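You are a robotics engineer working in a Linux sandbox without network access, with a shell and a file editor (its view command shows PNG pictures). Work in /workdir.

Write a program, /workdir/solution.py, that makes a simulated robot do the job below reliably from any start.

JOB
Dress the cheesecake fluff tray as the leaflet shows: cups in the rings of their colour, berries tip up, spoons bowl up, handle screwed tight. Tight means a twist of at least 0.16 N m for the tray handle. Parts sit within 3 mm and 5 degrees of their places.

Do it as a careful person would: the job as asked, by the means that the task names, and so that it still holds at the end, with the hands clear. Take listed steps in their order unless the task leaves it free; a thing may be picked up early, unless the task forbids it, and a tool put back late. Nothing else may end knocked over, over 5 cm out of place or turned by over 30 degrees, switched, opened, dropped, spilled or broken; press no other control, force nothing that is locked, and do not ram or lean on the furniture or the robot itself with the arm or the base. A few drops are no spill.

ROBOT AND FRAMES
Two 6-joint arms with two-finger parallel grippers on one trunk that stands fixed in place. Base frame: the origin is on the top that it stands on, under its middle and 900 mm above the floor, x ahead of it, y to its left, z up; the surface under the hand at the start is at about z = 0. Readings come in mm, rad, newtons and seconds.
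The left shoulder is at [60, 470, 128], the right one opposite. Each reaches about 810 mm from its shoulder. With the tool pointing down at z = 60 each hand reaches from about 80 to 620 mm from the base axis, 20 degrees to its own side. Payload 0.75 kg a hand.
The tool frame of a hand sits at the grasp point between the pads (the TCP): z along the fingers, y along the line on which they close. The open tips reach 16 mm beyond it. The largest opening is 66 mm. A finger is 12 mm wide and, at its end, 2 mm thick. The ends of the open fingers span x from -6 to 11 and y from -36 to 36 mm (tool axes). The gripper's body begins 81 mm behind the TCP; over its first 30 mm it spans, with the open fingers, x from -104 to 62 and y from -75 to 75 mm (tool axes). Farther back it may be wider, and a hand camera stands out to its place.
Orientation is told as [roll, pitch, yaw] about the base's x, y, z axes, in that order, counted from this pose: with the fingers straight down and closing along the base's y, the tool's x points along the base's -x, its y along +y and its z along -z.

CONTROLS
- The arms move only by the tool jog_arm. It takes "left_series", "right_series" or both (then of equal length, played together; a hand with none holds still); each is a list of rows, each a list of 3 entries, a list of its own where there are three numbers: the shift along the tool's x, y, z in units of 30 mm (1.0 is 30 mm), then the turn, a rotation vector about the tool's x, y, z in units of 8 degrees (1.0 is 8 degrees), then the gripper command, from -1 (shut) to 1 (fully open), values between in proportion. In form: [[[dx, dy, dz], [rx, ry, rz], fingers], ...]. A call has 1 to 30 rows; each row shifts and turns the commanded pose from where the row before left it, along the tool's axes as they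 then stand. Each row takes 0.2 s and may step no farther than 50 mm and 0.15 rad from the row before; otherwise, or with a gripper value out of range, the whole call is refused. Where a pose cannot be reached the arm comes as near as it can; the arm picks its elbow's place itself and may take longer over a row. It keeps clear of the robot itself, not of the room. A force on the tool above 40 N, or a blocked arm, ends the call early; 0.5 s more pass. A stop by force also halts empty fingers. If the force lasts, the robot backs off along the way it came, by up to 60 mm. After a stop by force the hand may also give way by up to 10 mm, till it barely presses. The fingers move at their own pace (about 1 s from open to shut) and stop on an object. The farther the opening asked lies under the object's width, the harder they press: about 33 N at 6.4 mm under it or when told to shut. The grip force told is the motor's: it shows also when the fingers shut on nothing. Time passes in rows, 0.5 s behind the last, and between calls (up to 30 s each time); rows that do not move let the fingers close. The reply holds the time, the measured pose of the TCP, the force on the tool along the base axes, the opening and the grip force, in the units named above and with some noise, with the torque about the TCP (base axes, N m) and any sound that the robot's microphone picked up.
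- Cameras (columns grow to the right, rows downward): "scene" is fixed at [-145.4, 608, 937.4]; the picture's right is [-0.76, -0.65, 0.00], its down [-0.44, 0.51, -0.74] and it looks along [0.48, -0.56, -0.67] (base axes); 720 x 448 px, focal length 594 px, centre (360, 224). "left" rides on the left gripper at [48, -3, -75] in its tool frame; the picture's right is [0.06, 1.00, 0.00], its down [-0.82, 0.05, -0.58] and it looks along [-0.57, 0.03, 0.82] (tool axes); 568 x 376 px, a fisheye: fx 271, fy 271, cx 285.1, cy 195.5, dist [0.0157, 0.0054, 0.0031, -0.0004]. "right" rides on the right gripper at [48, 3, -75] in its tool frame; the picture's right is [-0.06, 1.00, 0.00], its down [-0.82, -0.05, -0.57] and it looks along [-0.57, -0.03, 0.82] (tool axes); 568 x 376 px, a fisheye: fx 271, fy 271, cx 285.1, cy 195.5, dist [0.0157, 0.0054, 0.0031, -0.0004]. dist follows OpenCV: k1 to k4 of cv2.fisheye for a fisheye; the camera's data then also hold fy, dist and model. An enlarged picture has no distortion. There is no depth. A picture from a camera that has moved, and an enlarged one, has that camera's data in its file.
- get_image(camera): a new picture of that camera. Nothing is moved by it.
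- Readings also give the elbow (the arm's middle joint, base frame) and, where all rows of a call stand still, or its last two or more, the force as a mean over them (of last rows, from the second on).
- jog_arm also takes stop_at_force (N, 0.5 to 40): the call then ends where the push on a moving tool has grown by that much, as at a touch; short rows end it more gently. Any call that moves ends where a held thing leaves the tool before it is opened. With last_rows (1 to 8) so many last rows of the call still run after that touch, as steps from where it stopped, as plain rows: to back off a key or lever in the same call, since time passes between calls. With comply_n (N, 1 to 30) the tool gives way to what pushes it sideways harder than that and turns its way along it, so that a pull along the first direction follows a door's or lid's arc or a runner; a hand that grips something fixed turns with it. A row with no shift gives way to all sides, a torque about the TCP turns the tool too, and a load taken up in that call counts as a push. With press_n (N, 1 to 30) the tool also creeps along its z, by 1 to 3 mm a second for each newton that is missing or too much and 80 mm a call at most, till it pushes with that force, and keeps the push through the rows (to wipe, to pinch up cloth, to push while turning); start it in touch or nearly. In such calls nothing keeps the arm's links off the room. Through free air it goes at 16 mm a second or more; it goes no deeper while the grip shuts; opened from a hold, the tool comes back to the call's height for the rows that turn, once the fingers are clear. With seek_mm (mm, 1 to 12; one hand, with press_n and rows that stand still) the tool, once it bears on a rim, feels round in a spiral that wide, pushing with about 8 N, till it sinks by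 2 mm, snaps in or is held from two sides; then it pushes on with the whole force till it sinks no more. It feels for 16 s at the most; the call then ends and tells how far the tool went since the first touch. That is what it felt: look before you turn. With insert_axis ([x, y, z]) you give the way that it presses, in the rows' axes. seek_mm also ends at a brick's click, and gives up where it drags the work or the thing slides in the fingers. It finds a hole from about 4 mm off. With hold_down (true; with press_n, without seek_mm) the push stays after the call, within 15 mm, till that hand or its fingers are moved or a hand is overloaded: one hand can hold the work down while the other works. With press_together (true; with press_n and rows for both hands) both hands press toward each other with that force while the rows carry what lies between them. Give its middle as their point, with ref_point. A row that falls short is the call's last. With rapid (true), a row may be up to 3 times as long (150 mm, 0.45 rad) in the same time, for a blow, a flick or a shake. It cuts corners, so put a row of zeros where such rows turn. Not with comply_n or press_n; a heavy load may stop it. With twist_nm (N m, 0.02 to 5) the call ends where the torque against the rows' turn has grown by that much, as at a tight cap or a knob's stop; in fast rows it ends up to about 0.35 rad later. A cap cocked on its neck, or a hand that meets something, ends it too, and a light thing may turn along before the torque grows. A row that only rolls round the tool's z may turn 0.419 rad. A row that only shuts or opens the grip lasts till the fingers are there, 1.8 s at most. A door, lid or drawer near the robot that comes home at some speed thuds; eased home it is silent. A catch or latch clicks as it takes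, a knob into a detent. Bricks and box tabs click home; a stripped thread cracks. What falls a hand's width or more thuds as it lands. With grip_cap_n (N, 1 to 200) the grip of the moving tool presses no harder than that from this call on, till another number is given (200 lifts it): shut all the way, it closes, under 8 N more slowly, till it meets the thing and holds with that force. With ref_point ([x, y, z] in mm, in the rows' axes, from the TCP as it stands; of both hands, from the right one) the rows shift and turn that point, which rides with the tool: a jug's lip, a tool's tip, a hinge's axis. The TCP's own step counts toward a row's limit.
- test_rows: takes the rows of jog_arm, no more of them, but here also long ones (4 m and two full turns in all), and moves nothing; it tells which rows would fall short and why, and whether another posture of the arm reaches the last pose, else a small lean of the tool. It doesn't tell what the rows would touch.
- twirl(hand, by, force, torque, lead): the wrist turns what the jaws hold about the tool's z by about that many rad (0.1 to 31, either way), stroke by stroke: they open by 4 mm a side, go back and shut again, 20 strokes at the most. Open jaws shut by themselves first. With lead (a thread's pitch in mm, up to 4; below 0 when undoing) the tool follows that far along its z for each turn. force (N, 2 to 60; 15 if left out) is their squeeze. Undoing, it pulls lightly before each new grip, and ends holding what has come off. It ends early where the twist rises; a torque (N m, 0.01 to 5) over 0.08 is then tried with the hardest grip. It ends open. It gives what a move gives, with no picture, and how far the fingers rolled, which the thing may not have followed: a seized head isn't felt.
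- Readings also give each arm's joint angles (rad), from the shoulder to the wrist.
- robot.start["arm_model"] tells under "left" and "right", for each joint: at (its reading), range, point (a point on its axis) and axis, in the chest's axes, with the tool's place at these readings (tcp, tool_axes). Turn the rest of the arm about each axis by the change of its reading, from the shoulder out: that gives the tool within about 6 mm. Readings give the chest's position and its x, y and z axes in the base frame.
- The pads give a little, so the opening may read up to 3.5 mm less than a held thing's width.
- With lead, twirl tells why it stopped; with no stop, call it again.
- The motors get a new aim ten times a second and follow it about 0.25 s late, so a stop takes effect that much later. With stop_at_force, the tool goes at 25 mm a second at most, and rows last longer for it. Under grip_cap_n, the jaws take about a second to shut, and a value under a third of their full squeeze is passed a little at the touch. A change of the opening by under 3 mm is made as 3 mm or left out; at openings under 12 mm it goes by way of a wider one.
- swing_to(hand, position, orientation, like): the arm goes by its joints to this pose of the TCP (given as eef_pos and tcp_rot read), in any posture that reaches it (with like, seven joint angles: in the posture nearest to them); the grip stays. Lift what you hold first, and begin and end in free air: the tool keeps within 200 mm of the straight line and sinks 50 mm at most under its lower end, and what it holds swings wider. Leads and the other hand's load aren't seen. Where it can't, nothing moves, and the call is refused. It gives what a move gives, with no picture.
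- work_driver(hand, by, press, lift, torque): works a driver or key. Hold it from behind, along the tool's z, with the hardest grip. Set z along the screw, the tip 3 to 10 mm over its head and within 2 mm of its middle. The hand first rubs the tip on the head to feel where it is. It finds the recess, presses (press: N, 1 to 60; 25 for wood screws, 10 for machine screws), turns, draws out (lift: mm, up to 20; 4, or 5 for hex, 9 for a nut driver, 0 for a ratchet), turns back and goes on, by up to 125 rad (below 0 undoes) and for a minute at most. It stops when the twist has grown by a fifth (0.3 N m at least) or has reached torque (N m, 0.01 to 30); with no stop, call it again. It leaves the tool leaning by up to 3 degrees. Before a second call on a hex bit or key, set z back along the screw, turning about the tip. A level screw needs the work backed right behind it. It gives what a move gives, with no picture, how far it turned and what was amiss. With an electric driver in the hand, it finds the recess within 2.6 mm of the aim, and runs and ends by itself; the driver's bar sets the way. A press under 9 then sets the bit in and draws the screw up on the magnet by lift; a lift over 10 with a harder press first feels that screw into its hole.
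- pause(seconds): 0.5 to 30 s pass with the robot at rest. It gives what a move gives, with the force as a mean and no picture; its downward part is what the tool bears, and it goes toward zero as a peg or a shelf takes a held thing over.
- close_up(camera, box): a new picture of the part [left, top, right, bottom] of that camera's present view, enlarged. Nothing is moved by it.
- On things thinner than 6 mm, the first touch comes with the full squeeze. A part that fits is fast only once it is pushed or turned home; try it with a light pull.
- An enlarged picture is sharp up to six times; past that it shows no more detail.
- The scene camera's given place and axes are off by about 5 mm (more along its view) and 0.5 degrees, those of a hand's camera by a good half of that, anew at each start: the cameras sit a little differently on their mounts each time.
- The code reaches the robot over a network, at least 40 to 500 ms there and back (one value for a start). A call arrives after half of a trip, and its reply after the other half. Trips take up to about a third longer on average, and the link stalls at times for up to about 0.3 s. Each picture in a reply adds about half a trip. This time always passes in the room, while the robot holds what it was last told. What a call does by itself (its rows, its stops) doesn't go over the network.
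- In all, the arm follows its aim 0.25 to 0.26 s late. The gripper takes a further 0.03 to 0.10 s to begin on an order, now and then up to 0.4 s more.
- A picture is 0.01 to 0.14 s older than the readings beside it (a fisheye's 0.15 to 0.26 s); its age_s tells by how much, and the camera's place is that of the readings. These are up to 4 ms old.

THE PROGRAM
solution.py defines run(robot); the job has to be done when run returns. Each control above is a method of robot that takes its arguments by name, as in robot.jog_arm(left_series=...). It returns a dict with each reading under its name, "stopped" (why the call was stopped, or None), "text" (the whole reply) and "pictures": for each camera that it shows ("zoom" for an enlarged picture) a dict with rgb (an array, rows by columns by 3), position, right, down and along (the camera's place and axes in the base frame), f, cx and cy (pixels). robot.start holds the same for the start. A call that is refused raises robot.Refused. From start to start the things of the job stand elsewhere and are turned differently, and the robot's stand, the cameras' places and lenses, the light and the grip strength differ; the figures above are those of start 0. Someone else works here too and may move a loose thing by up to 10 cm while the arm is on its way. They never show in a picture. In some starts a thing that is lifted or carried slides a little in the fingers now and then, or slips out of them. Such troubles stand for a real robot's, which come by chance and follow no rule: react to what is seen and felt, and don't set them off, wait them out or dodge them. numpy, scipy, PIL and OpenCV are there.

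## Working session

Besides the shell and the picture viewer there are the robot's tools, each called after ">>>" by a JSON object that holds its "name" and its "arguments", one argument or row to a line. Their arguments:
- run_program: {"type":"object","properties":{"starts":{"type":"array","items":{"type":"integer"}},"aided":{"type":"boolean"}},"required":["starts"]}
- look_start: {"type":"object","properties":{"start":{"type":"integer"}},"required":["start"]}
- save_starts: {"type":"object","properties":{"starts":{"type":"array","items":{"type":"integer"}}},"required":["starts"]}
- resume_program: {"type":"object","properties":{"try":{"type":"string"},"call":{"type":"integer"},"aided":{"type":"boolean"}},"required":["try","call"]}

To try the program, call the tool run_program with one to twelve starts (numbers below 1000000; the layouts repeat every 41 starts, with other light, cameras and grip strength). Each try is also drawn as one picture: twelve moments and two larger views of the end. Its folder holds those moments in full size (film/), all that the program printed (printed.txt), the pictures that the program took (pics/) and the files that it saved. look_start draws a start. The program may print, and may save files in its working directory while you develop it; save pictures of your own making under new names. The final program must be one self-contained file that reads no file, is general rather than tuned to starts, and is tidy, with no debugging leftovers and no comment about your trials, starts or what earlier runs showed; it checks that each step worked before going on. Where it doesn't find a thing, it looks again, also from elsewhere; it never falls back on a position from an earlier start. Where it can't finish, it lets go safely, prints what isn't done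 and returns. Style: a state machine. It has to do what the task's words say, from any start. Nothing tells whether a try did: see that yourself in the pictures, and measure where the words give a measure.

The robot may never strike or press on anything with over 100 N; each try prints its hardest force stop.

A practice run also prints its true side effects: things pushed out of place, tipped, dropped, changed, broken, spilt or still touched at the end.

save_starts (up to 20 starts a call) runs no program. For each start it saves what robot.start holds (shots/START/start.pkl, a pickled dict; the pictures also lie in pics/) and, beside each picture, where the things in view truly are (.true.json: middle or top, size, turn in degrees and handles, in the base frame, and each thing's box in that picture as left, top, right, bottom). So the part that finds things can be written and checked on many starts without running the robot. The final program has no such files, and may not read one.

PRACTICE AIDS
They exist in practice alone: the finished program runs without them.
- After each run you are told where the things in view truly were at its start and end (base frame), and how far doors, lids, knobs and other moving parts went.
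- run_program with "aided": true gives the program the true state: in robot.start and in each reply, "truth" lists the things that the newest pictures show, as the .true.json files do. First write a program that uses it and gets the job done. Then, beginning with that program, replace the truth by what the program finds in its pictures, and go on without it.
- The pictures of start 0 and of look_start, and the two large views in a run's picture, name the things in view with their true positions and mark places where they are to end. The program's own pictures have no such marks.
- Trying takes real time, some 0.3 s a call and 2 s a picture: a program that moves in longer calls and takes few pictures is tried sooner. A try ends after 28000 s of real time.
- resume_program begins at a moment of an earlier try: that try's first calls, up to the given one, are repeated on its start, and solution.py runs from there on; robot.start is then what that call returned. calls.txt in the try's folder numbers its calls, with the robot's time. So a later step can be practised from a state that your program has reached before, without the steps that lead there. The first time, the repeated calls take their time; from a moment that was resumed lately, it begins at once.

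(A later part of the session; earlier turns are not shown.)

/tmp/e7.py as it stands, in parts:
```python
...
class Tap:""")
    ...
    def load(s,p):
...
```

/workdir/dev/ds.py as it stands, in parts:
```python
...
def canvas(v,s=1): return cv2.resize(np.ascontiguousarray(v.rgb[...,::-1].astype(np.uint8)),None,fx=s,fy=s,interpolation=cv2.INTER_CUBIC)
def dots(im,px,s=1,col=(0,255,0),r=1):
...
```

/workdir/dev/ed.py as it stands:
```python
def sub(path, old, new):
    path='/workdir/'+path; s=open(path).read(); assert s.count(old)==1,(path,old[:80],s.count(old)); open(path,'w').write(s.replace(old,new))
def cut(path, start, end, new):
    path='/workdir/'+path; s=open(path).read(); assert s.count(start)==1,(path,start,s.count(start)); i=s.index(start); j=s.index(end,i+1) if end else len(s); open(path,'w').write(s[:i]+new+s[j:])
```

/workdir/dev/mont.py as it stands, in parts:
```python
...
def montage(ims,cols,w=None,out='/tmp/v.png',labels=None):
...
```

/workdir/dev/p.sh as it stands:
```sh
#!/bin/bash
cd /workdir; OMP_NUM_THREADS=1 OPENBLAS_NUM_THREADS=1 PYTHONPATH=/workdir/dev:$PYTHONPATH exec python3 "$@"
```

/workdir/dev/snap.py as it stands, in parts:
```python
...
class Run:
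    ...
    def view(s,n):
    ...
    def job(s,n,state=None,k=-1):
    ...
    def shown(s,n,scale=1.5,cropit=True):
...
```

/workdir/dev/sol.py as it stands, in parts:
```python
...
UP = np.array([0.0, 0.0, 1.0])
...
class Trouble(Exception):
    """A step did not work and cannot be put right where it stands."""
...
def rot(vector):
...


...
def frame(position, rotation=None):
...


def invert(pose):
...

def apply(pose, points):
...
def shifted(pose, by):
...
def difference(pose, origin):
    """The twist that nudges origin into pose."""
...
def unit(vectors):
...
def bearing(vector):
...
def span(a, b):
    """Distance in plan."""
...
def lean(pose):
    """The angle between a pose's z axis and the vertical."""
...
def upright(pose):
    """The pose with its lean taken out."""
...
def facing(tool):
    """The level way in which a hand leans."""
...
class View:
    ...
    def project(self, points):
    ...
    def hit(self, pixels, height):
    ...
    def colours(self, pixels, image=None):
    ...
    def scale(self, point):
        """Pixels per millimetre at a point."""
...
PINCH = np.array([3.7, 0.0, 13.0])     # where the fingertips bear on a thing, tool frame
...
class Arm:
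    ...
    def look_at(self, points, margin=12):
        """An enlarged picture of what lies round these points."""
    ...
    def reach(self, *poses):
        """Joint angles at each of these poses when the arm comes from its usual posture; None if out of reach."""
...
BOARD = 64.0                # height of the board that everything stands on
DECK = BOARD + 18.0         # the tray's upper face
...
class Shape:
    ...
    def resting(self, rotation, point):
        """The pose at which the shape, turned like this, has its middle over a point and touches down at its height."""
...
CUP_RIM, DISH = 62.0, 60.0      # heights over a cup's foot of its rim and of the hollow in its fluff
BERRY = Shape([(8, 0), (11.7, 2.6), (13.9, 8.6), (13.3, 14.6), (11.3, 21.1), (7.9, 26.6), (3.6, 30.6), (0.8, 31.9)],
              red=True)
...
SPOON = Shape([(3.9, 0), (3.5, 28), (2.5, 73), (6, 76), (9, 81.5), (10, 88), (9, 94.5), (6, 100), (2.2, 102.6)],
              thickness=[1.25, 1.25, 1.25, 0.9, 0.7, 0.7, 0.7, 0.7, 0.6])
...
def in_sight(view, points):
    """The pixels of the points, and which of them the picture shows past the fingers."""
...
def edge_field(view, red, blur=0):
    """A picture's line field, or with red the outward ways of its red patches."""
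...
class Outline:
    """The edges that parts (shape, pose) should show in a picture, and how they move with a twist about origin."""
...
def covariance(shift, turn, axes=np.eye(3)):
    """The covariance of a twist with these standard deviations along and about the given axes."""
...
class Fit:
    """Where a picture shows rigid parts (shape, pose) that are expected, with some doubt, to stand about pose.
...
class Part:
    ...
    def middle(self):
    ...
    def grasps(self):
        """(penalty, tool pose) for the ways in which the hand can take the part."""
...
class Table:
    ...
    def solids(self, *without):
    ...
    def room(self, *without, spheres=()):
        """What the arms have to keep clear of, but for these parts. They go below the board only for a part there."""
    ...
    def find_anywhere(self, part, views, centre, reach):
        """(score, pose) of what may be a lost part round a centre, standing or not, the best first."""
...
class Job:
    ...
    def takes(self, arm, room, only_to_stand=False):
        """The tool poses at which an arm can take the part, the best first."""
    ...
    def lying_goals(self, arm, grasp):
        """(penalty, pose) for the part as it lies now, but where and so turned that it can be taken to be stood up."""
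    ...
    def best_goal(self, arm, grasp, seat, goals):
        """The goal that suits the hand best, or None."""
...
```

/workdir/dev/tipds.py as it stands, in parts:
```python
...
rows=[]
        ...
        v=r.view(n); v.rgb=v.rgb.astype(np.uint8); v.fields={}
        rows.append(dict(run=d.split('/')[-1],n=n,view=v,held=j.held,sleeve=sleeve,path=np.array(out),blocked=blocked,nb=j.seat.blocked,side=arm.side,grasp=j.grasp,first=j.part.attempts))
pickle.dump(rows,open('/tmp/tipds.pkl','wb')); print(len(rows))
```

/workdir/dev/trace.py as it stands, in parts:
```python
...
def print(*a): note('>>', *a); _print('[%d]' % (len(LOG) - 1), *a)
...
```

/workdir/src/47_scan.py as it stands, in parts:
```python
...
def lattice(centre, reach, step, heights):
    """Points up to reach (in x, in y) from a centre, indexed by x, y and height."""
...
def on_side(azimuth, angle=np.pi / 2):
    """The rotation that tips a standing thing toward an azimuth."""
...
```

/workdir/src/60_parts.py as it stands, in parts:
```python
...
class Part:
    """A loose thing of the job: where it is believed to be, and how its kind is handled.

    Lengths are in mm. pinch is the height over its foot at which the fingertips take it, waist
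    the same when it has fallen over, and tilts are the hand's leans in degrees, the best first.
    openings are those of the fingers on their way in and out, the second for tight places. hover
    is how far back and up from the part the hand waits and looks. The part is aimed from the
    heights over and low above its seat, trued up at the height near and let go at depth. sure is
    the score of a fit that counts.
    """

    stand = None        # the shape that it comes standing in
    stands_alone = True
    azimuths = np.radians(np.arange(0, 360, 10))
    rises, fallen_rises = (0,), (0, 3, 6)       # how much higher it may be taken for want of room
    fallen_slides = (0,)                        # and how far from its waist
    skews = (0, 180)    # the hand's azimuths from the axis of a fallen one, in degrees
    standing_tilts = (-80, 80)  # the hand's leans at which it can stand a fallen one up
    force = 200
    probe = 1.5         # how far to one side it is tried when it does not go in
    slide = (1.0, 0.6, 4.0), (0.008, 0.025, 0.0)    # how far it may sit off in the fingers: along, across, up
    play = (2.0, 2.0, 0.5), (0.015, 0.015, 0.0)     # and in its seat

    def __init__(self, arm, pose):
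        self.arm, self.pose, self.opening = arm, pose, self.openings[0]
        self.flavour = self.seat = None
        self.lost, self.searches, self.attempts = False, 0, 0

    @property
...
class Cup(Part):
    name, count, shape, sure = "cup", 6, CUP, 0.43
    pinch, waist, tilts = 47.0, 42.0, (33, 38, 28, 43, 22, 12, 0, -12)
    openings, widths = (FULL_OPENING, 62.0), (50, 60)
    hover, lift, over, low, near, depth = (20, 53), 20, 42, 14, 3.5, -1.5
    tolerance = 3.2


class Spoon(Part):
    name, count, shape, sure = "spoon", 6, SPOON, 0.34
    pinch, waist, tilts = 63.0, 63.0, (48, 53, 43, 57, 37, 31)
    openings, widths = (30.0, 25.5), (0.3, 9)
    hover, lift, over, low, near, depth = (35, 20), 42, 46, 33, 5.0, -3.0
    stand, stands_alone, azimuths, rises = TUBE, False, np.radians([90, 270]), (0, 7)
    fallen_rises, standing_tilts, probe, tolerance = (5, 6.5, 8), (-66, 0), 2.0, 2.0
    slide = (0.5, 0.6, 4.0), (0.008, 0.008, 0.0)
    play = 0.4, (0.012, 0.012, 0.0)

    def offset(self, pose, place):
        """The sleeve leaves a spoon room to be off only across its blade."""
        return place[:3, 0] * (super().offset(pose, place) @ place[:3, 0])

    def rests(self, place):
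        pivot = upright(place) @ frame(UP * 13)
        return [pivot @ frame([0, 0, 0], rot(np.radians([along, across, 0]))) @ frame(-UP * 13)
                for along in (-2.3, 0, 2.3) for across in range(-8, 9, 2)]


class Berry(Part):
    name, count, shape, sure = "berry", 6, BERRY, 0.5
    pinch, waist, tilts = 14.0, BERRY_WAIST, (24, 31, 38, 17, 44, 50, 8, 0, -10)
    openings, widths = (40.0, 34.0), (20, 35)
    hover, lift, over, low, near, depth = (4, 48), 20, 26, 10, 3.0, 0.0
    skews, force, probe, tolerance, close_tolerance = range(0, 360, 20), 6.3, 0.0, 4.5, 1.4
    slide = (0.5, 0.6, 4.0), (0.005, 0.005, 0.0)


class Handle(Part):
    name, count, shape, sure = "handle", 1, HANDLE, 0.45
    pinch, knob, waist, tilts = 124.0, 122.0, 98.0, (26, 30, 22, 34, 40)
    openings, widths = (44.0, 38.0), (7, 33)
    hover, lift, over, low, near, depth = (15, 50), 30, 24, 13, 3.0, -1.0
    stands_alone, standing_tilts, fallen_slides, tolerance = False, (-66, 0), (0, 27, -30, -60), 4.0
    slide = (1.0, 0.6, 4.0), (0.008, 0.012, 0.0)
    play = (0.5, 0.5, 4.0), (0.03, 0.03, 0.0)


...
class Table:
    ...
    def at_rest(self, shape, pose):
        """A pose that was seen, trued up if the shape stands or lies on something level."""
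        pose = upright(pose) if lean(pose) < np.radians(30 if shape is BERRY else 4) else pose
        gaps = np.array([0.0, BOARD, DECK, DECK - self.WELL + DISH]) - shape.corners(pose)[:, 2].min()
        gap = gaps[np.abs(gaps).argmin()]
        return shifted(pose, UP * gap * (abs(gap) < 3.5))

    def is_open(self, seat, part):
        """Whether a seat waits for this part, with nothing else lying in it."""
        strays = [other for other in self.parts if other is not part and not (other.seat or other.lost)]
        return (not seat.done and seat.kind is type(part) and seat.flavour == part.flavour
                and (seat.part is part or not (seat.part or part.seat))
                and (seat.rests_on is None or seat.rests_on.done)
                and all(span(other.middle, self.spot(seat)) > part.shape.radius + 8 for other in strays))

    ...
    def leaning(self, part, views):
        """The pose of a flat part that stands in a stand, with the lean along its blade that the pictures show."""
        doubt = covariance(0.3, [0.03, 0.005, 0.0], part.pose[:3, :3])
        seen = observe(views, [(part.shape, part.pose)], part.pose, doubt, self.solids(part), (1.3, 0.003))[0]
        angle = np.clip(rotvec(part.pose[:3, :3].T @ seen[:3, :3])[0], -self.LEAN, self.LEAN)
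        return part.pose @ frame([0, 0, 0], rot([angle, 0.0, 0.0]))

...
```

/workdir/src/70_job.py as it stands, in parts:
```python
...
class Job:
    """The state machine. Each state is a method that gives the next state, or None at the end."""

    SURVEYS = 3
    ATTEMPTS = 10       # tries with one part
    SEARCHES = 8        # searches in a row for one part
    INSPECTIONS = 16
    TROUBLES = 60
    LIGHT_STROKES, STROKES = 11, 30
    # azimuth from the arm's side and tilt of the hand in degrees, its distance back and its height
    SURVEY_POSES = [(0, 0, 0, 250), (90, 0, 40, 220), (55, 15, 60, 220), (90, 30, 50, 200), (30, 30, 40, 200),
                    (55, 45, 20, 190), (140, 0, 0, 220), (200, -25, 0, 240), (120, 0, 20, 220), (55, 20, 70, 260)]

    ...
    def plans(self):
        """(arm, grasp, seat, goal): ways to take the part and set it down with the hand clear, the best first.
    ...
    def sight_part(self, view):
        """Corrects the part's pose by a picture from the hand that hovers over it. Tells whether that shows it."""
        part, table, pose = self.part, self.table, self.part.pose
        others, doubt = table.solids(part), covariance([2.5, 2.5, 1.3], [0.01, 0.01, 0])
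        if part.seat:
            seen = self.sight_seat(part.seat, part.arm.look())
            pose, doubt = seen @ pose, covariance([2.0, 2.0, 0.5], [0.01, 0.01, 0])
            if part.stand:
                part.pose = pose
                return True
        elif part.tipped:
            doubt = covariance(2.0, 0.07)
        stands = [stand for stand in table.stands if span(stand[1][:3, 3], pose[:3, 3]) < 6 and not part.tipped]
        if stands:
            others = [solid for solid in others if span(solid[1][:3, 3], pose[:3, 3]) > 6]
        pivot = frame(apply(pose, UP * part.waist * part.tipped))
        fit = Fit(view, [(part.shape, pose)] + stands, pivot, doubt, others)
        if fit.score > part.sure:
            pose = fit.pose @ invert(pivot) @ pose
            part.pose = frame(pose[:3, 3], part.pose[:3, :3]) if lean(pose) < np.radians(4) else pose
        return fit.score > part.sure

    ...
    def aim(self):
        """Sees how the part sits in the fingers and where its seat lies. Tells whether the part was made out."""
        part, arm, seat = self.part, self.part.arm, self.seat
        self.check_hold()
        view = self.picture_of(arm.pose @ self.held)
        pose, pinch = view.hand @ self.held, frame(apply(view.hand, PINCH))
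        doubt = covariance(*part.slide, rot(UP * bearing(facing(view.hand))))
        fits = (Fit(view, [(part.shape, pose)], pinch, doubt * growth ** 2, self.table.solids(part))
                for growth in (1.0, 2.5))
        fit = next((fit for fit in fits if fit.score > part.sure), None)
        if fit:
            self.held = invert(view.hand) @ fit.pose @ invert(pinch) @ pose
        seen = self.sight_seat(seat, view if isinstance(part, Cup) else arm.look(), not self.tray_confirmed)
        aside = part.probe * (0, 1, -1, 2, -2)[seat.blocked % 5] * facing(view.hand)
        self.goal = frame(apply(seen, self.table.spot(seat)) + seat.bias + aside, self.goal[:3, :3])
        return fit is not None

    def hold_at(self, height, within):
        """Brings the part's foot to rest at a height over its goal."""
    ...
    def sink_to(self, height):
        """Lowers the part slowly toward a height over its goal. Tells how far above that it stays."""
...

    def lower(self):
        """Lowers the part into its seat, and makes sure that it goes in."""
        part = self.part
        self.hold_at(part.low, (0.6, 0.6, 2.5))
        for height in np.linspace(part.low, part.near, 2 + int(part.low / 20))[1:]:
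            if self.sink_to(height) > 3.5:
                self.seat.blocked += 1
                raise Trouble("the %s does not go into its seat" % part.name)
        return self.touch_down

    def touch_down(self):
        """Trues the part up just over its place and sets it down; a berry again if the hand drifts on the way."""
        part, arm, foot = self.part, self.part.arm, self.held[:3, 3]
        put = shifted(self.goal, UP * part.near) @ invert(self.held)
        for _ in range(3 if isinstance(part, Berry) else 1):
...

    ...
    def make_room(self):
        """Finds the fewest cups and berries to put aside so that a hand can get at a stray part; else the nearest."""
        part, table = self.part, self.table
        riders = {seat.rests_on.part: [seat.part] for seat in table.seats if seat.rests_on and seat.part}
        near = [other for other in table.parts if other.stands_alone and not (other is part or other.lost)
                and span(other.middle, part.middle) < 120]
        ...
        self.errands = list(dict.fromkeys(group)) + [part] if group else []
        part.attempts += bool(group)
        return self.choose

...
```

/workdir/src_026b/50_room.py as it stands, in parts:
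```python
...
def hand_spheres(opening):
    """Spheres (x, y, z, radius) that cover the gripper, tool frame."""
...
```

```bash
cd /workdir; python3 - <<'EOF'
import sys; sys.path.insert(0,'dev')
from ed import *
sub('dev/tipds.py',"        rows.append(dict(","        k=max(q for q in range(n-12,n) if 'view' in r.log[q] and r.log[q]['name']=='get_image'); k=max(q for q in range(k-4,k) if 'view' in r.log[q] and r.log[q]['name']=='close_up')\n        w=r.view(k); w.rgb=w.rgb.astype(np.uint8)\n        rows.append(dict(wide=w,")
EOF
bash dev/p.sh dev/tipds.py; cat > dev/tip6.py <<'EOF'
from tipfn import *
D=pickle.load(open('/tmp/tipds.pkl','rb')); ims=[];L=[]
for d in D[::4]+[d for d in D if d['run'].endswith('41') and d['nb']]:
    v=d['wide']; pose=v.hand@d['held']; im=canvas(v,2.0); top=v.project(apply(pose,UP*102.6))
    for z in (73,88,102.6):
        p=v.project(apply(pose,UP*z))*2
        for dx in (-25,25): cv2.circle(im,(int(p[0]+dx),int(p[1])),2,(0,255,0),-1)
    x0,y0=(np.clip(top*2-[60,200],0,v.size*2-[120,270])).astype(int)
    ims.append(im[y0:y0+270,x0:x0+120].copy()); L.append(d['run'][-2:]+' %d'%d['n'])
print(v.size,v.focal,v.scale(apply(pose,UP*102.6)))
montage(ims[:48],12,w=120,labels=L)
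EOF
bash dev/p.sh dev/tip6.py
```

```text
151
[568 568] 311.5 3.2167881712171034
```

View /tmp/v.png

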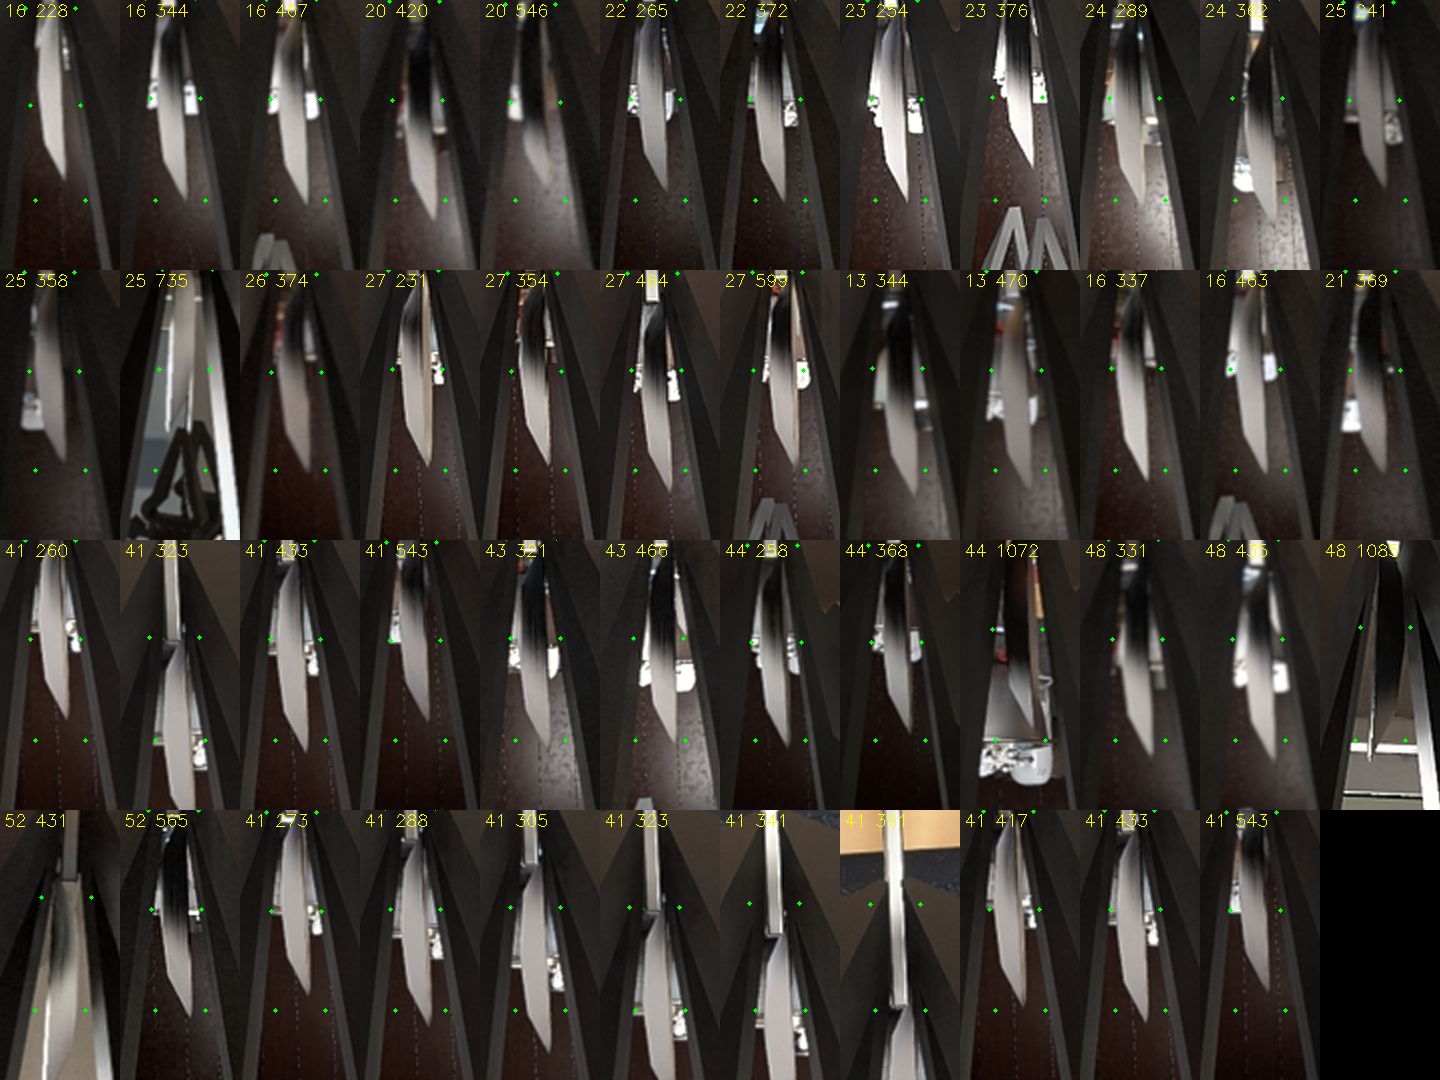

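```bash
cd /workdir; cat > dev/fs.py <<'EOF'
from snap import *
r=Run('027_start41'); j=r.job(376,'search'); t=j.table
ns=[n for n in range(390,398) if 'view' in r.log[n]]; V=[r.view(n) for n in ns]
after=r.job(397); p=[q for q in after.table.parts if isinstance(q,Spoon) and q.tipped][0]; print(p.pose, ns)
wide=[r.view(n) for n in range(377,391) if 'view' in r.log[n]]
c=t.find_anywhere(j.part,wide,np.r_[j.part.middle[:2],DECK],150); pose=c[0][1]; print(pose)
ims=[]
for v in V:
    for q in (pose,p.pose):
        im=canvas(v,1.0); dots(im,Outline(v,[(SPOON,q)],q[:3,3]).pixels,1.0,(0,255,0),.8); ims.append(im)
    mid=frame(apply(pose,UP*51)); f=Fit(v,[(SPOON,pose)],mid,covariance(2.5,0.12),t.solids()); print(v.side,v.eye,f.score,difference(f.pose,mid)*[1,1,1,57,57,57])
montage(ims,4,w=360); pickle.dump(pose,open('/tmp/fs.pkl','wb'))
EOF
bash dev/p.sh dev/fs.py; sed -n '/^def scan_lying/,/^def /p' src/47_scan.py
```

```text
[[  0.   -1.    0.2 389.9]
 [  0.1   0.2   1.   88.7]
 [ -1.   -0.    0.1  58.5]
 [  0.    0.    0.    1. ]] [390, 393, 395, 397]
[[ -0.   -1.    0.2 388.1]
 [  0.    0.2   1.   89.1]
 [ -1.    0.    0.   65.4]
 [  0.    0.    0.    1. ]]
right [419.3 -88.3 279.4] 0.8806672222650539 [-0.6  0.9  0.9  1.  -1.3 -0.5]
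left [308.8 127.1 226. ] 0.7596497536161758 [-1.1 -4.   0.6 11.6  4.4  6.3]
left [387.7 149.3 249.5] 0.9261266255146833 [ 0.4 -0.  -2.   4.2 -0.1  0.2]
left [398.3 229.9 225.7] 0.8832592294375777 [ 0.2 -0.7 -0.6 -0.1 -2.6 -0.3]
def scan_lying(views, shape, centre, reach, count=6):
    """The poses at which a shape that lies at the height of centre suits plan views of the pictures best."""
    step, azimuths = 1.25, np.radians(np.arange(0, 360, 5))
    height = apply(shape.resting(on_side(0.0), centre), UP * shape.height / 2)[2]
    cells = lattice(centre, reach + shape.height / 2, step, [height])[:, :, 0]
    field, seen = 0.0, 0.5
    for view in views:
        pixels, shown = in_sight(view, cells)
        shown = cv2.erode(shown.astype(np.uint8), np.ones((5, 5)))[..., None]
        field, seen = field + line_field(view.colours(pixels)) * shown, seen + shown
    field = cv2.GaussianBlur((field / seen).astype(np.float32), (0, 0), 1.0)
    half, merits = int(shape.height / step), []
    for azimuth in azimuths:
        pose = frame(-heading(azimuth) * shape.height / 2, on_side(azimuth))
        eye = apply(invert(pose), 2000 * UP)
        points, spans, _ = shape.edges(eye)
        shown = shape.flat | ~shape.hides(eye, points, -0.6)
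        points, (x, y, _) = apply(pose, points[shown]), pose[:3, :3] @ spans[shown].T
        lengths, kernel = np.hypot(x, y) + 1e-9, np.zeros((2 * half + 1, 2 * half + 1, 2), np.float32)
        np.add.at(kernel, tuple(np.rint(points[:, :2] / step).astype(int).T + half),
                  np.c_[x ** 2 - y ** 2, -2 * x * y] / (lengths * lengths.sum())[:, None])
        merits.append(sum(cv2.filter2D(field[..., k], -1, kernel[..., k], borderType=cv2.BORDER_CONSTANT)
                          for k in range(2)))
    return [shape.resting(on_side(azimuths[k]), np.r_[cells[i, j, :2], centre[2]])
            for k, i, j in peaks(np.array(merits), (9, 13, 13), count)]


def scan_red(views, centre, reach, known, count=5):
```

View /tmp/v.png

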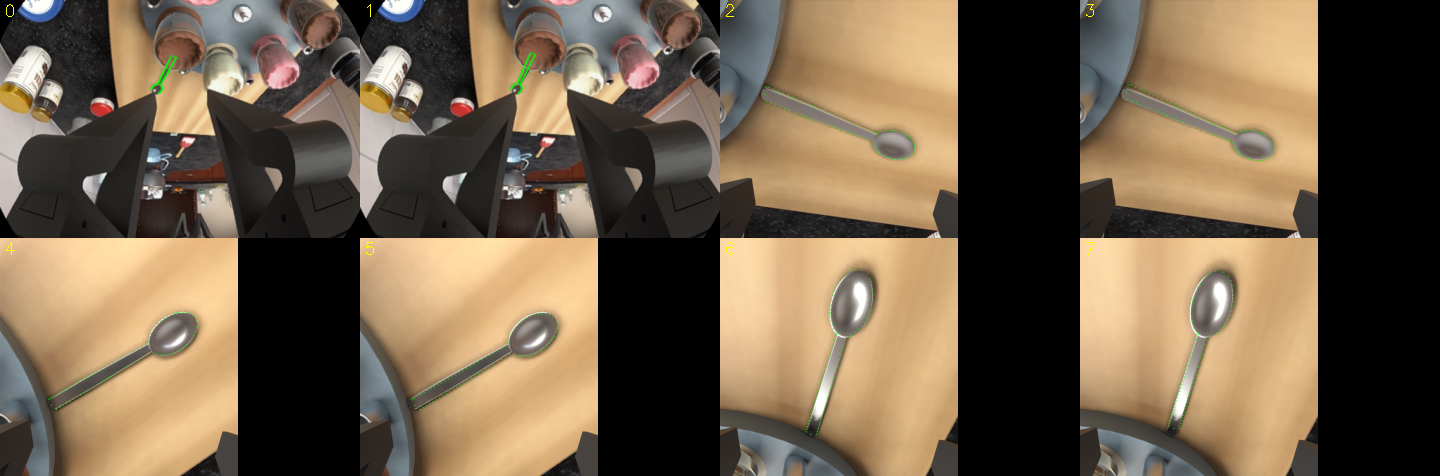

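```bash
cd /workdir; cp -r src src_027; cat > /tmp/e.py <<'EOF'
import sys; sys.path.insert(0,'dev')
from ed import *
J='src/70_job.py'; P='src/60_parts.py'; S='src/47_scan.py'
# the end of a held spoon
sub(S,'''def scan_red(''','''def true_spoon(view, pose, pinch, tilt):
    """The pose of a held spoon that puts its lower end where an enlarged picture shows that.

    The picture does not tell sliding from tilting about the pinch. tilt is how far that may have moved the end, in mm.
    """
    eye = apply(invert(pose), view.eye)
    axis = np.abs(eye[:2]).argmax()
    corners = apply(pose, SPOON.mesh[0][SPOON.mesh[0, :, axis] * eye[axis] > 0])
    (ends, shown), end = in_sight(view, corners), corners.mean(0)
    along, scale = unit(view.project(end + 20 * pose[:3, 2]) - ends.mean(0)), view.scale(end)
    shifts = lattice([0, 0], [2.0, 7.0], 0.1, [0.0]).reshape(-1, 3)[:, :2]
    moves, steps = scale * shifts @ [along[::-1] * [1, -1], along], np.linspace(-3, 3, 24)

    def crosswise(pixels):
        field = view.colours(pixels + moves[:, None], edge_field(view, False, 1))
        return np.clip(field @ [along[0] ** 2 - along[1] ** 2, 2 * along[0] * along[1]], -1, 1)

    sides = [np.minimum(crosswise(corner + scale * steps[:, None] * along), 0) @ -np.sign(steps) for corner in ends]
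    merit = (np.min(sides, 0) / 12 + 0.6 * crosswise(np.linspace(*ends, 12)[2:-2]).mean(1)
             - 0.01 * np.sum((shifts / [0.8, 2.0]) ** 2, 1))
    if merit.max() < 0.7 or not shown.all():
        return pose
    off, ahead = view.hit(ends.mean(0) + moves[merit.argmax()], end[2]) - end, unit((end - view.eye) * [1, 1, 0])
    slant, slide = (end - view.eye) @ ahead / (view.eye - end)[2], 1.5
    share = off @ ahead / (tilt ** 2 + (slant * slide) ** 2)
    turn = rot(np.cross(ahead, UP) * share * tilt ** 2 / (pinch - end)[2])
    return frame(pinch + off - off @ ahead * ahead + UP * share * slant * slide ** 2, turn) @ frame(-pinch) @ pose


def scan_red(''')
sub(J,'''            self.held = invert(view.hand) @ fit.pose @ invert(pinch) @ pose
''','''            self.held = invert(view.hand) @ fit.pose @ invert(pinch) @ pose
        if isinstance(part, Spoon):
            end = arm.look_at(apply(view.hand, self.held[:3, 3]))
            tilt = 5.0 if seat.blocked else 0.9
            self.held = invert(end.hand) @ true_spoon(end, end.hand @ self.held, apply(end.hand, PINCH), tilt)
''')
cut(J,'    def lower(self):','    def touch_down','''    def lower(self):
        """Lowers the part into its seat, and makes sure that it goes in. The hand follows where a sleeve leads it."""
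        part = self.part
        self.hold_at(part.low, (0.6, 0.6, 2.5))
        for height in part.descent:
            if self.sink_to(height) > part.lag:
                self.seat.blocked += 1
                raise Trouble("the %s does not go into its seat" % part.name)
            if part.stand:
                self.goal = shifted(self.goal, (part.arm.pose @ self.held - self.goal)[:3, 3] * [0.6, 0.6, 0])
        return self.touch_down

''')
sub(J,'UP * part.near)','UP * part.descent[-1])')
sub(P,'''heights over and low above its seat, trued up at the height near and let go at depth. sure is
    the score of a fit that counts.''','''heights over and low above its seat, lowered through those of descent and let go at depth. sure
    is the score of a fit that counts.''')
sub(P,'''    probe = 1.5         # how far to one side it is tried when it does not go in
''','''    lag = 3.5           # how far it may trail on its way down before it counts as blocked
    probe = 1.5         # how far to one side it is then tried
''')
sub(P,'hover, lift, over, low, near, depth = (20, 53), 20, 42, 14, 3.5, -1.5','hover, lift, over, low, descent, depth = (20, 53), 20, 42, 14, [3.5], -1.5')
sub(P,'hover, lift, over, low, near, depth = (35, 20), 42, 46, 33, 5.0, -3.0','hover, lift, over, low, descent, depth = (35, 20), 42, 46, 33, [22, 17, 11, 5], -3.0')
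sub(P,'hover, lift, over, low, near, depth = (4, 48), 20, 26, 10, 3.0, 0.0','hover, lift, over, low, descent, depth = (4, 48), 20, 26, 10, [3], 0.0')
sub(P,'hover, lift, over, low, near, depth = (15, 50), 30, 24, 13, 3.0, -1.0','hover, lift, over, low, descent, depth = (15, 50), 30, 24, 13, [3], -1.0')
sub(P,'''    fallen_rises, standing_tilts, probe, tolerance = (5, 6.5, 8), (-66, 0), 2.0, 2.0
    slide = (0.5, 0.6, 4.0), (0.008, 0.008, 0.0)
    play = 0.4, (0.012, 0.012, 0.0)
''','''    fallen_rises, standing_tilts, lag, probe, tolerance = (5, 6.5, 8), (-66, 0), 5.5, 2.0, 2.0
    play = 0.4, (0.012, 0.012, 0.0)

    @property
    def slide(self):
        """One that is taken standing is seen edge on, which shows only how it sits across the fingers."""
        return ((0.5, 0.6, 4.0), (0.008, 0.008, 0.0)) if self.tipped else ((0.1, 0.6, 0.3), (0.008, 0.001, 0.0))
''')
sub(P,"        return part.pose @ frame([0, 0, 0], rot([angle, 0.0, 0.0]))","        return part.pose @ frame(UP * 13, rot([angle, 0.0, 0.0])) @ frame(-UP * 13)")
cut(P,"        pose = upright(pose) if lean(pose) < np.radians(30 if shape is BERRY else 4) else pose","    def is_open",'''        levels, middle = np.array([0.0, BOARD, DECK, DECK - self.WELL + DISH]), apply(pose, UP * shape.height / 2)
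        if lean(pose) < np.radians(30 if shape is BERRY else 4):
            pose = upright(pose)
        elif shape.flat and np.abs(middle[2] - levels).min() < 5:
            pose = shape.resting(on_side(bearing(pose[:3, 2])), middle)
        gaps = levels - shape.corners(pose)[:, 2].min()
        gap = gaps[np.abs(gaps).argmin()]
        return shifted(pose, UP * gap * (-(5 if shape.flat else 3.5) < gap < 7))

''')
sub(J,"            doubt = covariance(2.0, 0.07)","            doubt = covariance(2.0, [0.03, 0.03, 0.07])")
sub(J,'''        part.attempts += bool(group)
''','''        part.lost = part.tipped and not group
        part.attempts += bool(group or part.lost)
''')
sub(J,'''        """Finds the fewest cups and berries to put aside so that a hand can get at a stray part; else the nearest."""''','''        """Finds the fewest cups and berries to put aside so that a hand can get at a stray part; else the nearest.

        A fallen part that nothing hems in is looked at anew.
        """''')
sub(J,"ATTEMPTS = 10 ","ATTEMPTS = 14 ")
EOF
python3 /tmp/e.py; bash dev/build.sh dev/trace.py; bash dev/p.sh dev/lint.py; grep -n 'near\b' src/70_job.py | head; cat > dev/tip7.py <<'EOF'
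from snap import *
D=pickle.load(open('/tmp/tipds.pkl','rb'))
for d in D[::9]:
    v=d['view']; v.rgb=v.rgb.astype(np.float32); pose=v.hand@d['held']; f=facing(v.hand); B=np.array([f,np.cross(UP,f),UP]); out=[]
    for tilt in (0.9,5):
        q=true_spoon(v,pose,apply(v.hand,PINCH),tilt); q2=true_spoon(v,q,apply(v.hand,PINCH),tilt); out+=[B@(q-pose)[:3,3],B@(q2-q)[:3,3]]
    print(d['run'],d['n'],*out); v.fields={}; v.rgb=None
r=Run('027_start41'); j=r.job(397); p=[q for q in j.table.parts if isinstance(q,Spoon) and q.tipped][0]; p.pose=j.table.at_rest(SPOON,p.pose); print(p.pose)
j=r.job(593,'approach'); j.part.pose=p.pose; t=time.time(); pl=next(j.plans(),None); print(pl and (pl[0].side,pl[2],pl[3]),time.time()-t)
EOF
bash dev/p.sh dev/tip7.py
```

```text
undefined set()
unused [] []
attrs? set()
long []
81:        """Turns a hand's camera on a point, at this slant or as near to it as the arm reaches. Tells if it could.
272:        """Whether a goal near the end of the arm's reach can be got to with the part, with a little to spare."""
326:            near = [view for view in views if np.linalg.norm(view.eye - part.middle) < 360]
327:            if near and not (part.lost or part.seat or part.stand or part in without):
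329:                seen, score, shown = observe(near, [(part.shape, part.pose)], pivot, doubt, table.solids(part))
339:        """Brings the open hand near the part and sees exactly where it stands."""
738:        near = [other for other in table.parts if other.stands_alone and not (other is part or other.lost)
740:        loads = [riders.get(other, []) + [other] for other in sorted(near, key=lambda p: span(p.middle, part.middle))]
026_start16 228 [0.  0.8 0.1] [ 0.  0. -0.] [0.1 0.8 0. ] [ 0.  0. -0.]
026_start20 309 [-0.   0.8 -0.2] [ 0.  0. -0.] [-0.2  0.8 -0. ] [-0.1 -0.1 -0. ]
026_start20 606 [0.3 0.1 0.7] [ 0.  0. -0.] [0.8 0.1 0. ] [ 0.1 -0.   0. ]
026_start23 226 [-0.   0.7 -0.2] [ 0.  0. -0.] [-0.2  0.7 -0. ] [ 0.  0. -0.]
026_start24 289 [0.  0.2 0. ] [ 0.  0. -0.] [0.  0.2 0. ] [ 0.  0. -0.]
026_start25 279 [-0.  -0.1 -0. ] [ 0.  0. -0.] [-0.  -0.1 -0. ] [-0.  0. -0.]
026_start26 305 [0. 0. 0.] [0. 0. 0.] [0. 0. 0.] [0. 0. 0.]
026_start27 322 [-0.2 -0.2 -0.5] [ 0.  0. -0.] [-0.6 -0.1 -0. ] [-0.1  0.  -0. ]
026_start27 599 [-0.  -0.1 -0. ] [ 0.  0. -0.] [-0.  -0.1 -0. ] [ 0.  0. -0.]
027_start16 229 [0. 0. 0.] [0. 0. 0.] [0. 0. 0.] [0. 0. 0.]
027_start21 287 [-0.   0.2 -0.1] [0. 0. 0.] [-0.2  0.2 -0. ] [0. 0. 0.]
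027_start41 305 [-0.   0.7 -0.1] [ 0.  0. -0.] [-0.1  0.7 -0. ] [-0.  0. -0.]
027_start41 543 [-0.1  0.1 -0.2] [ 0.  0. -0.] [-0.3  0.1 -0. ] [-0.1  0.  -0. ]
027_start43 758 [2.  0.3 3.7] [-0.  -0.  -0.1] [4.2 0.3 0.5] [ 0. -0.  0.]
027_start44 424 [0.4 0.1 1.2] [ 0.  0. -0.] [1.5 0.1 0.1] [ 0.1 -0.   0. ]
027_start48 403 [0.  0.2 0.1] [ 0.  0. -0.] [0.1 0.2 0. ] [ 0.  0. -0.]
027_start52 431 [0. 0. 0.] [0. 0. 0.] [0. 0. 0.] [0. 0. 0.]
[[  0.   -1.    0.2 389.9]
 [  0.    0.2   1.   88.5]
 [ -1.    0.    0.   65.2]
 [  0.    0.    0.    1. ]]
None 6.775046348571777
```

```bash
cd /workdir; cat src/50_room.py | sed -n 1,110p; cat > dev/fs2.py <<'EOF'
from snap import *
r=Run('027_start41'); j=r.job(593,'approach'); p=j.part; p.pose=j.table.at_rest(SPOON,p.pose); room=j.table.room(p)
print([(o.name,o.middle.round()) for o in j.table.parts if o is not p and span(o.middle,p.middle)<120])
for p.opening in p.openings:
  for arm in j.arms:
    T=list(islice(j.takes(arm,room,False),40)); print(arm.side,p.opening,len(p.grasps()),len(T),len(list(islice(j.takes(arm,room,True),40))))
    for t in T[:3]:
        g=invert(p.pose)@t; G=j.lying_goals(arm,g); print('  tilt',np.degrees(np.arctan2(t[:3,2]@facing(t),-t[2,2])).round(),np.degrees(bearing(facing(t))).round(),len(G),j.best_goal(arm,g,None,G) is not None)
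for pen,t in p.grasps()[::4]: print(round(np.degrees(np.arctan2(t[:3,2]@facing(t),-t[2,2]))),round(np.degrees(bearing(facing(t)))),t[:3,3],room.along([t],hand_spheres(30)).round(1),[a.reach(t) is not None for a in j.arms])
EOF
bash dev/p.sh dev/fs2.py
```

```text
# ---------------------------------------------------------------- keeping clear

BACK_WALL, SIDE_WALL = 545.0, 640.0    # the room left to the arms: ahead of the robot and to either side
WAY_MARGIN = 11.0                      # clearance kept on the way, mm
IDLE_HAND = np.array([[0, 0, -20, 55], [0, 0, -90, 90], [-90, 0, -114, 45], [0, 0, -170, 55]], float)


def hand_spheres(opening):
    """Spheres (x, y, z, radius) that cover the gripper, tool frame."""
    spheres = []
    for depth in (0, 5, 11, 18, 26, 35, 45, 55, 66, 78):
        xs = np.linspace(-0.8 - 0.4 * min(depth, 68), 9.2 + 0.26 * min(depth, 68), 2 + depth // 15)
        ys = opening / 2 + np.linspace(0.1 * depth, 1.7 + 0.48 * depth, 2 + depth // 25)
        spheres += [(x, side * y, 15.3 - depth, 0.3) for x in xs for y in ys for side in (-1, 1)]
    spheres += [(x, y, -82, 11) for x in (-10, 10) for y in range(-68, 69, 17)]
    spheres += [(50, 0, -84, 14), (32, 0, -92, 14), (0, 0, -125, 42), (0, 0, -160, 42), (0, 0, -200, 42)]
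    spheres += [(x, 0, -114, 32) for x in (-45, -75, -102)]
    return np.array(spheres, float)


def arm_spheres(chain, angles):
    """Spheres that cover the arm from above its shoulder to its wrist."""
    joints = chain.real(angles)[2]
    shares = np.linspace(0, 1, 8)[:, None]
    centres = np.vstack([joints[1] + (0.5 + shares / 2) * (joints[2] - joints[1]),
                         joints[2] + shares * (joints[4] - joints[2])])
    return np.c_[centres, np.full(len(centres), 42.0)]


def carried(pose, spheres):
    return np.c_[apply(pose, spheres[:, :3]), spheres[:, 3]]


def hand_at(point, azimuth, tilt):
    """The tool pose that has the fingertips at a point."""
    rotation = hand_rotation(azimuth, tilt)
    return frame(point - rotation @ PINCH, rotation)


def between(start, goal, stride):
    change = difference(goal, start)
    steps = int(max(np.linalg.norm(change[:3]), 150 * np.linalg.norm(change[3:])) / stride) + 1
    return [nudge(start, change * share) for share in np.linspace(0, 1, steps + 1)]


def overlap(discs, spheres, gap):
    """Which discs (x, y, radius) come within a gap of the box that holds the spheres in plan."""
    low, high = (spheres[:, :2] - spheres[:, 3:]).min(0), (spheres[:, :2] + spheres[:, 3:]).max(0)
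    return np.all((discs[:, :2] + discs[:, 2:] + gap > low) & (discs[:, :2] - discs[:, 2:] - gap < high), 1)


class Room:
    """What an arm has to keep clear of: a floor, the walls, upright posts (x, y, radius, top), spheres and a slab.

    The slab is given by the pose of the middle of its top and its half sizes.
    """

    def __init__(self, floor, posts=(), spheres=(), slab=None):
        self.floor, self.slab = floor, slab
        self.posts = np.reshape(posts, (-1, 4)).astype(float)
        self.spheres = np.reshape(spheres, (-1, 4)).astype(float)

    def clearance(self, spheres):
        """The least gap between these spheres and the room, up to a little over the margin."""
        centres, radii = spheres[:, :3], spheres[:, 3]
        x, y, z = centres.T
        gap = min(WAY_MARGIN + 2, (z - radii).min() - self.floor, SIDE_WALL - (np.abs(y) + radii).max(),
                  BACK_WALL + (0.25 * (z - BOARD) - x - radii).min())
        if self.slab:
            local = apply(invert(self.slab[0]), centres)
            beyond = np.c_[np.abs(local[:, :2]) - self.slab[1], local[:, 2]]
            gap = (np.linalg.norm(np.maximum(beyond, 0), axis=1) - radii).min(initial=gap)
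        low = z - radii < self.posts[:, 3].max(initial=0) + gap
        if low.any():
            x, y, z, radius = spheres[low].T[..., None]
            near = (self.posts[:, 3] + gap > (z - radius).min()) & overlap(self.posts[:, :3], spheres[low], gap)
            px, py, girth, top = self.posts[near].T
            beside, above = np.hypot(x - px, y - py) - girth, z - top
            apart = np.where((beside > 0) & (above > 0), np.hypot(beside, above), np.maximum(beside, above))
            gap = (apart - radius).min(initial=gap)
        near = self.spheres[overlap(self.spheres[:, [0, 1, 3]], spheres, gap)]
        return float((cdist(centres, near[:, :3]) - radii[:, None] - near[:, 3]).min(initial=gap))

    def along(self, poses, spheres):
        """The least clearance of spheres that ride with the tool through these poses."""
        return min(self.clearance(carried(pose, spheres)) for pose in poses)

    def admits(self, arm, path):
        """Whether there is a path of joint angles and the arm's links are clear all along it."""
        return path is not None and all(self.clearance(arm_spheres(arm.chain, angles)) > 0 for angles in path)

    def route(self, arm, angles, goal, spheres):
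        """Poses by which the hand, with these spheres, gets from these joint angles to the goal; None if none do."""
        start = arm.chain.real(angles)[0]
        ends = [(pose[:3, 3], self.along([pose], spheres) - 1.0) for pose in (start, goal)]
        posture = arm.reach(goal)
        if ends[1][1] < -1 or not self.admits(arm, posture):
            return None

        def clear(pose):
            need = min([WAY_MARGIN] + [gap + np.linalg.norm((pose[:3, 3] - end) * [0.15, 0.15, 0.04])
                                       for end, gap in ends])
            return self.along([pose], spheres) >= need

        def passable(*poses):
            return all(clear(step) for stride in (45.0, 10.0)
                       for a, b in zip(poses, poses[1:]) for step in between(a, b, stride))

        def gates(end):
            """Poses above an end, some drawn in toward the shoulder or pushed out, that lead straight to it."""
[('cup', array([394.,  22., 106.])), ('cup', array([325.,  63., 105.])), ('spoon', array([377.,  75., 134.]))]
right 30.0 66 0 0
left 30.0 66 19 7
  tilt 14.0 -102.0 0 False
  tilt 14.0 -102.0 0 False
  tilt 28.0 -102.0 0 False
right 25.5 66 0 0
left 25.5 66 19 7
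  tilt 14.0 -102.0 0 False
  tilt 14.0 -102.0 0 False
  tilt 28.0 -102.0 0 FalseTraceback (most recent call last):
  File "/workdir/dev/fs2.py", line 9, in <module>
    for pen,t in p.grasps()[::4]: print(round(np.degrees(np.arctan2(t[:3,2]@facing(t),-t[2,2]))),round(np.degrees(bearing(facing(t)))),t[:3,3],room.along([t],hand_spheres(30)).round(1),[a.reach(t) is not None for a in j.arms])
                                                                                                                                               ^^^^^^^^^^^^^^^^^^^^^^^^^^^^^^^^^^^^^^
AttributeError: 'float' object has no attribute 'round'
```

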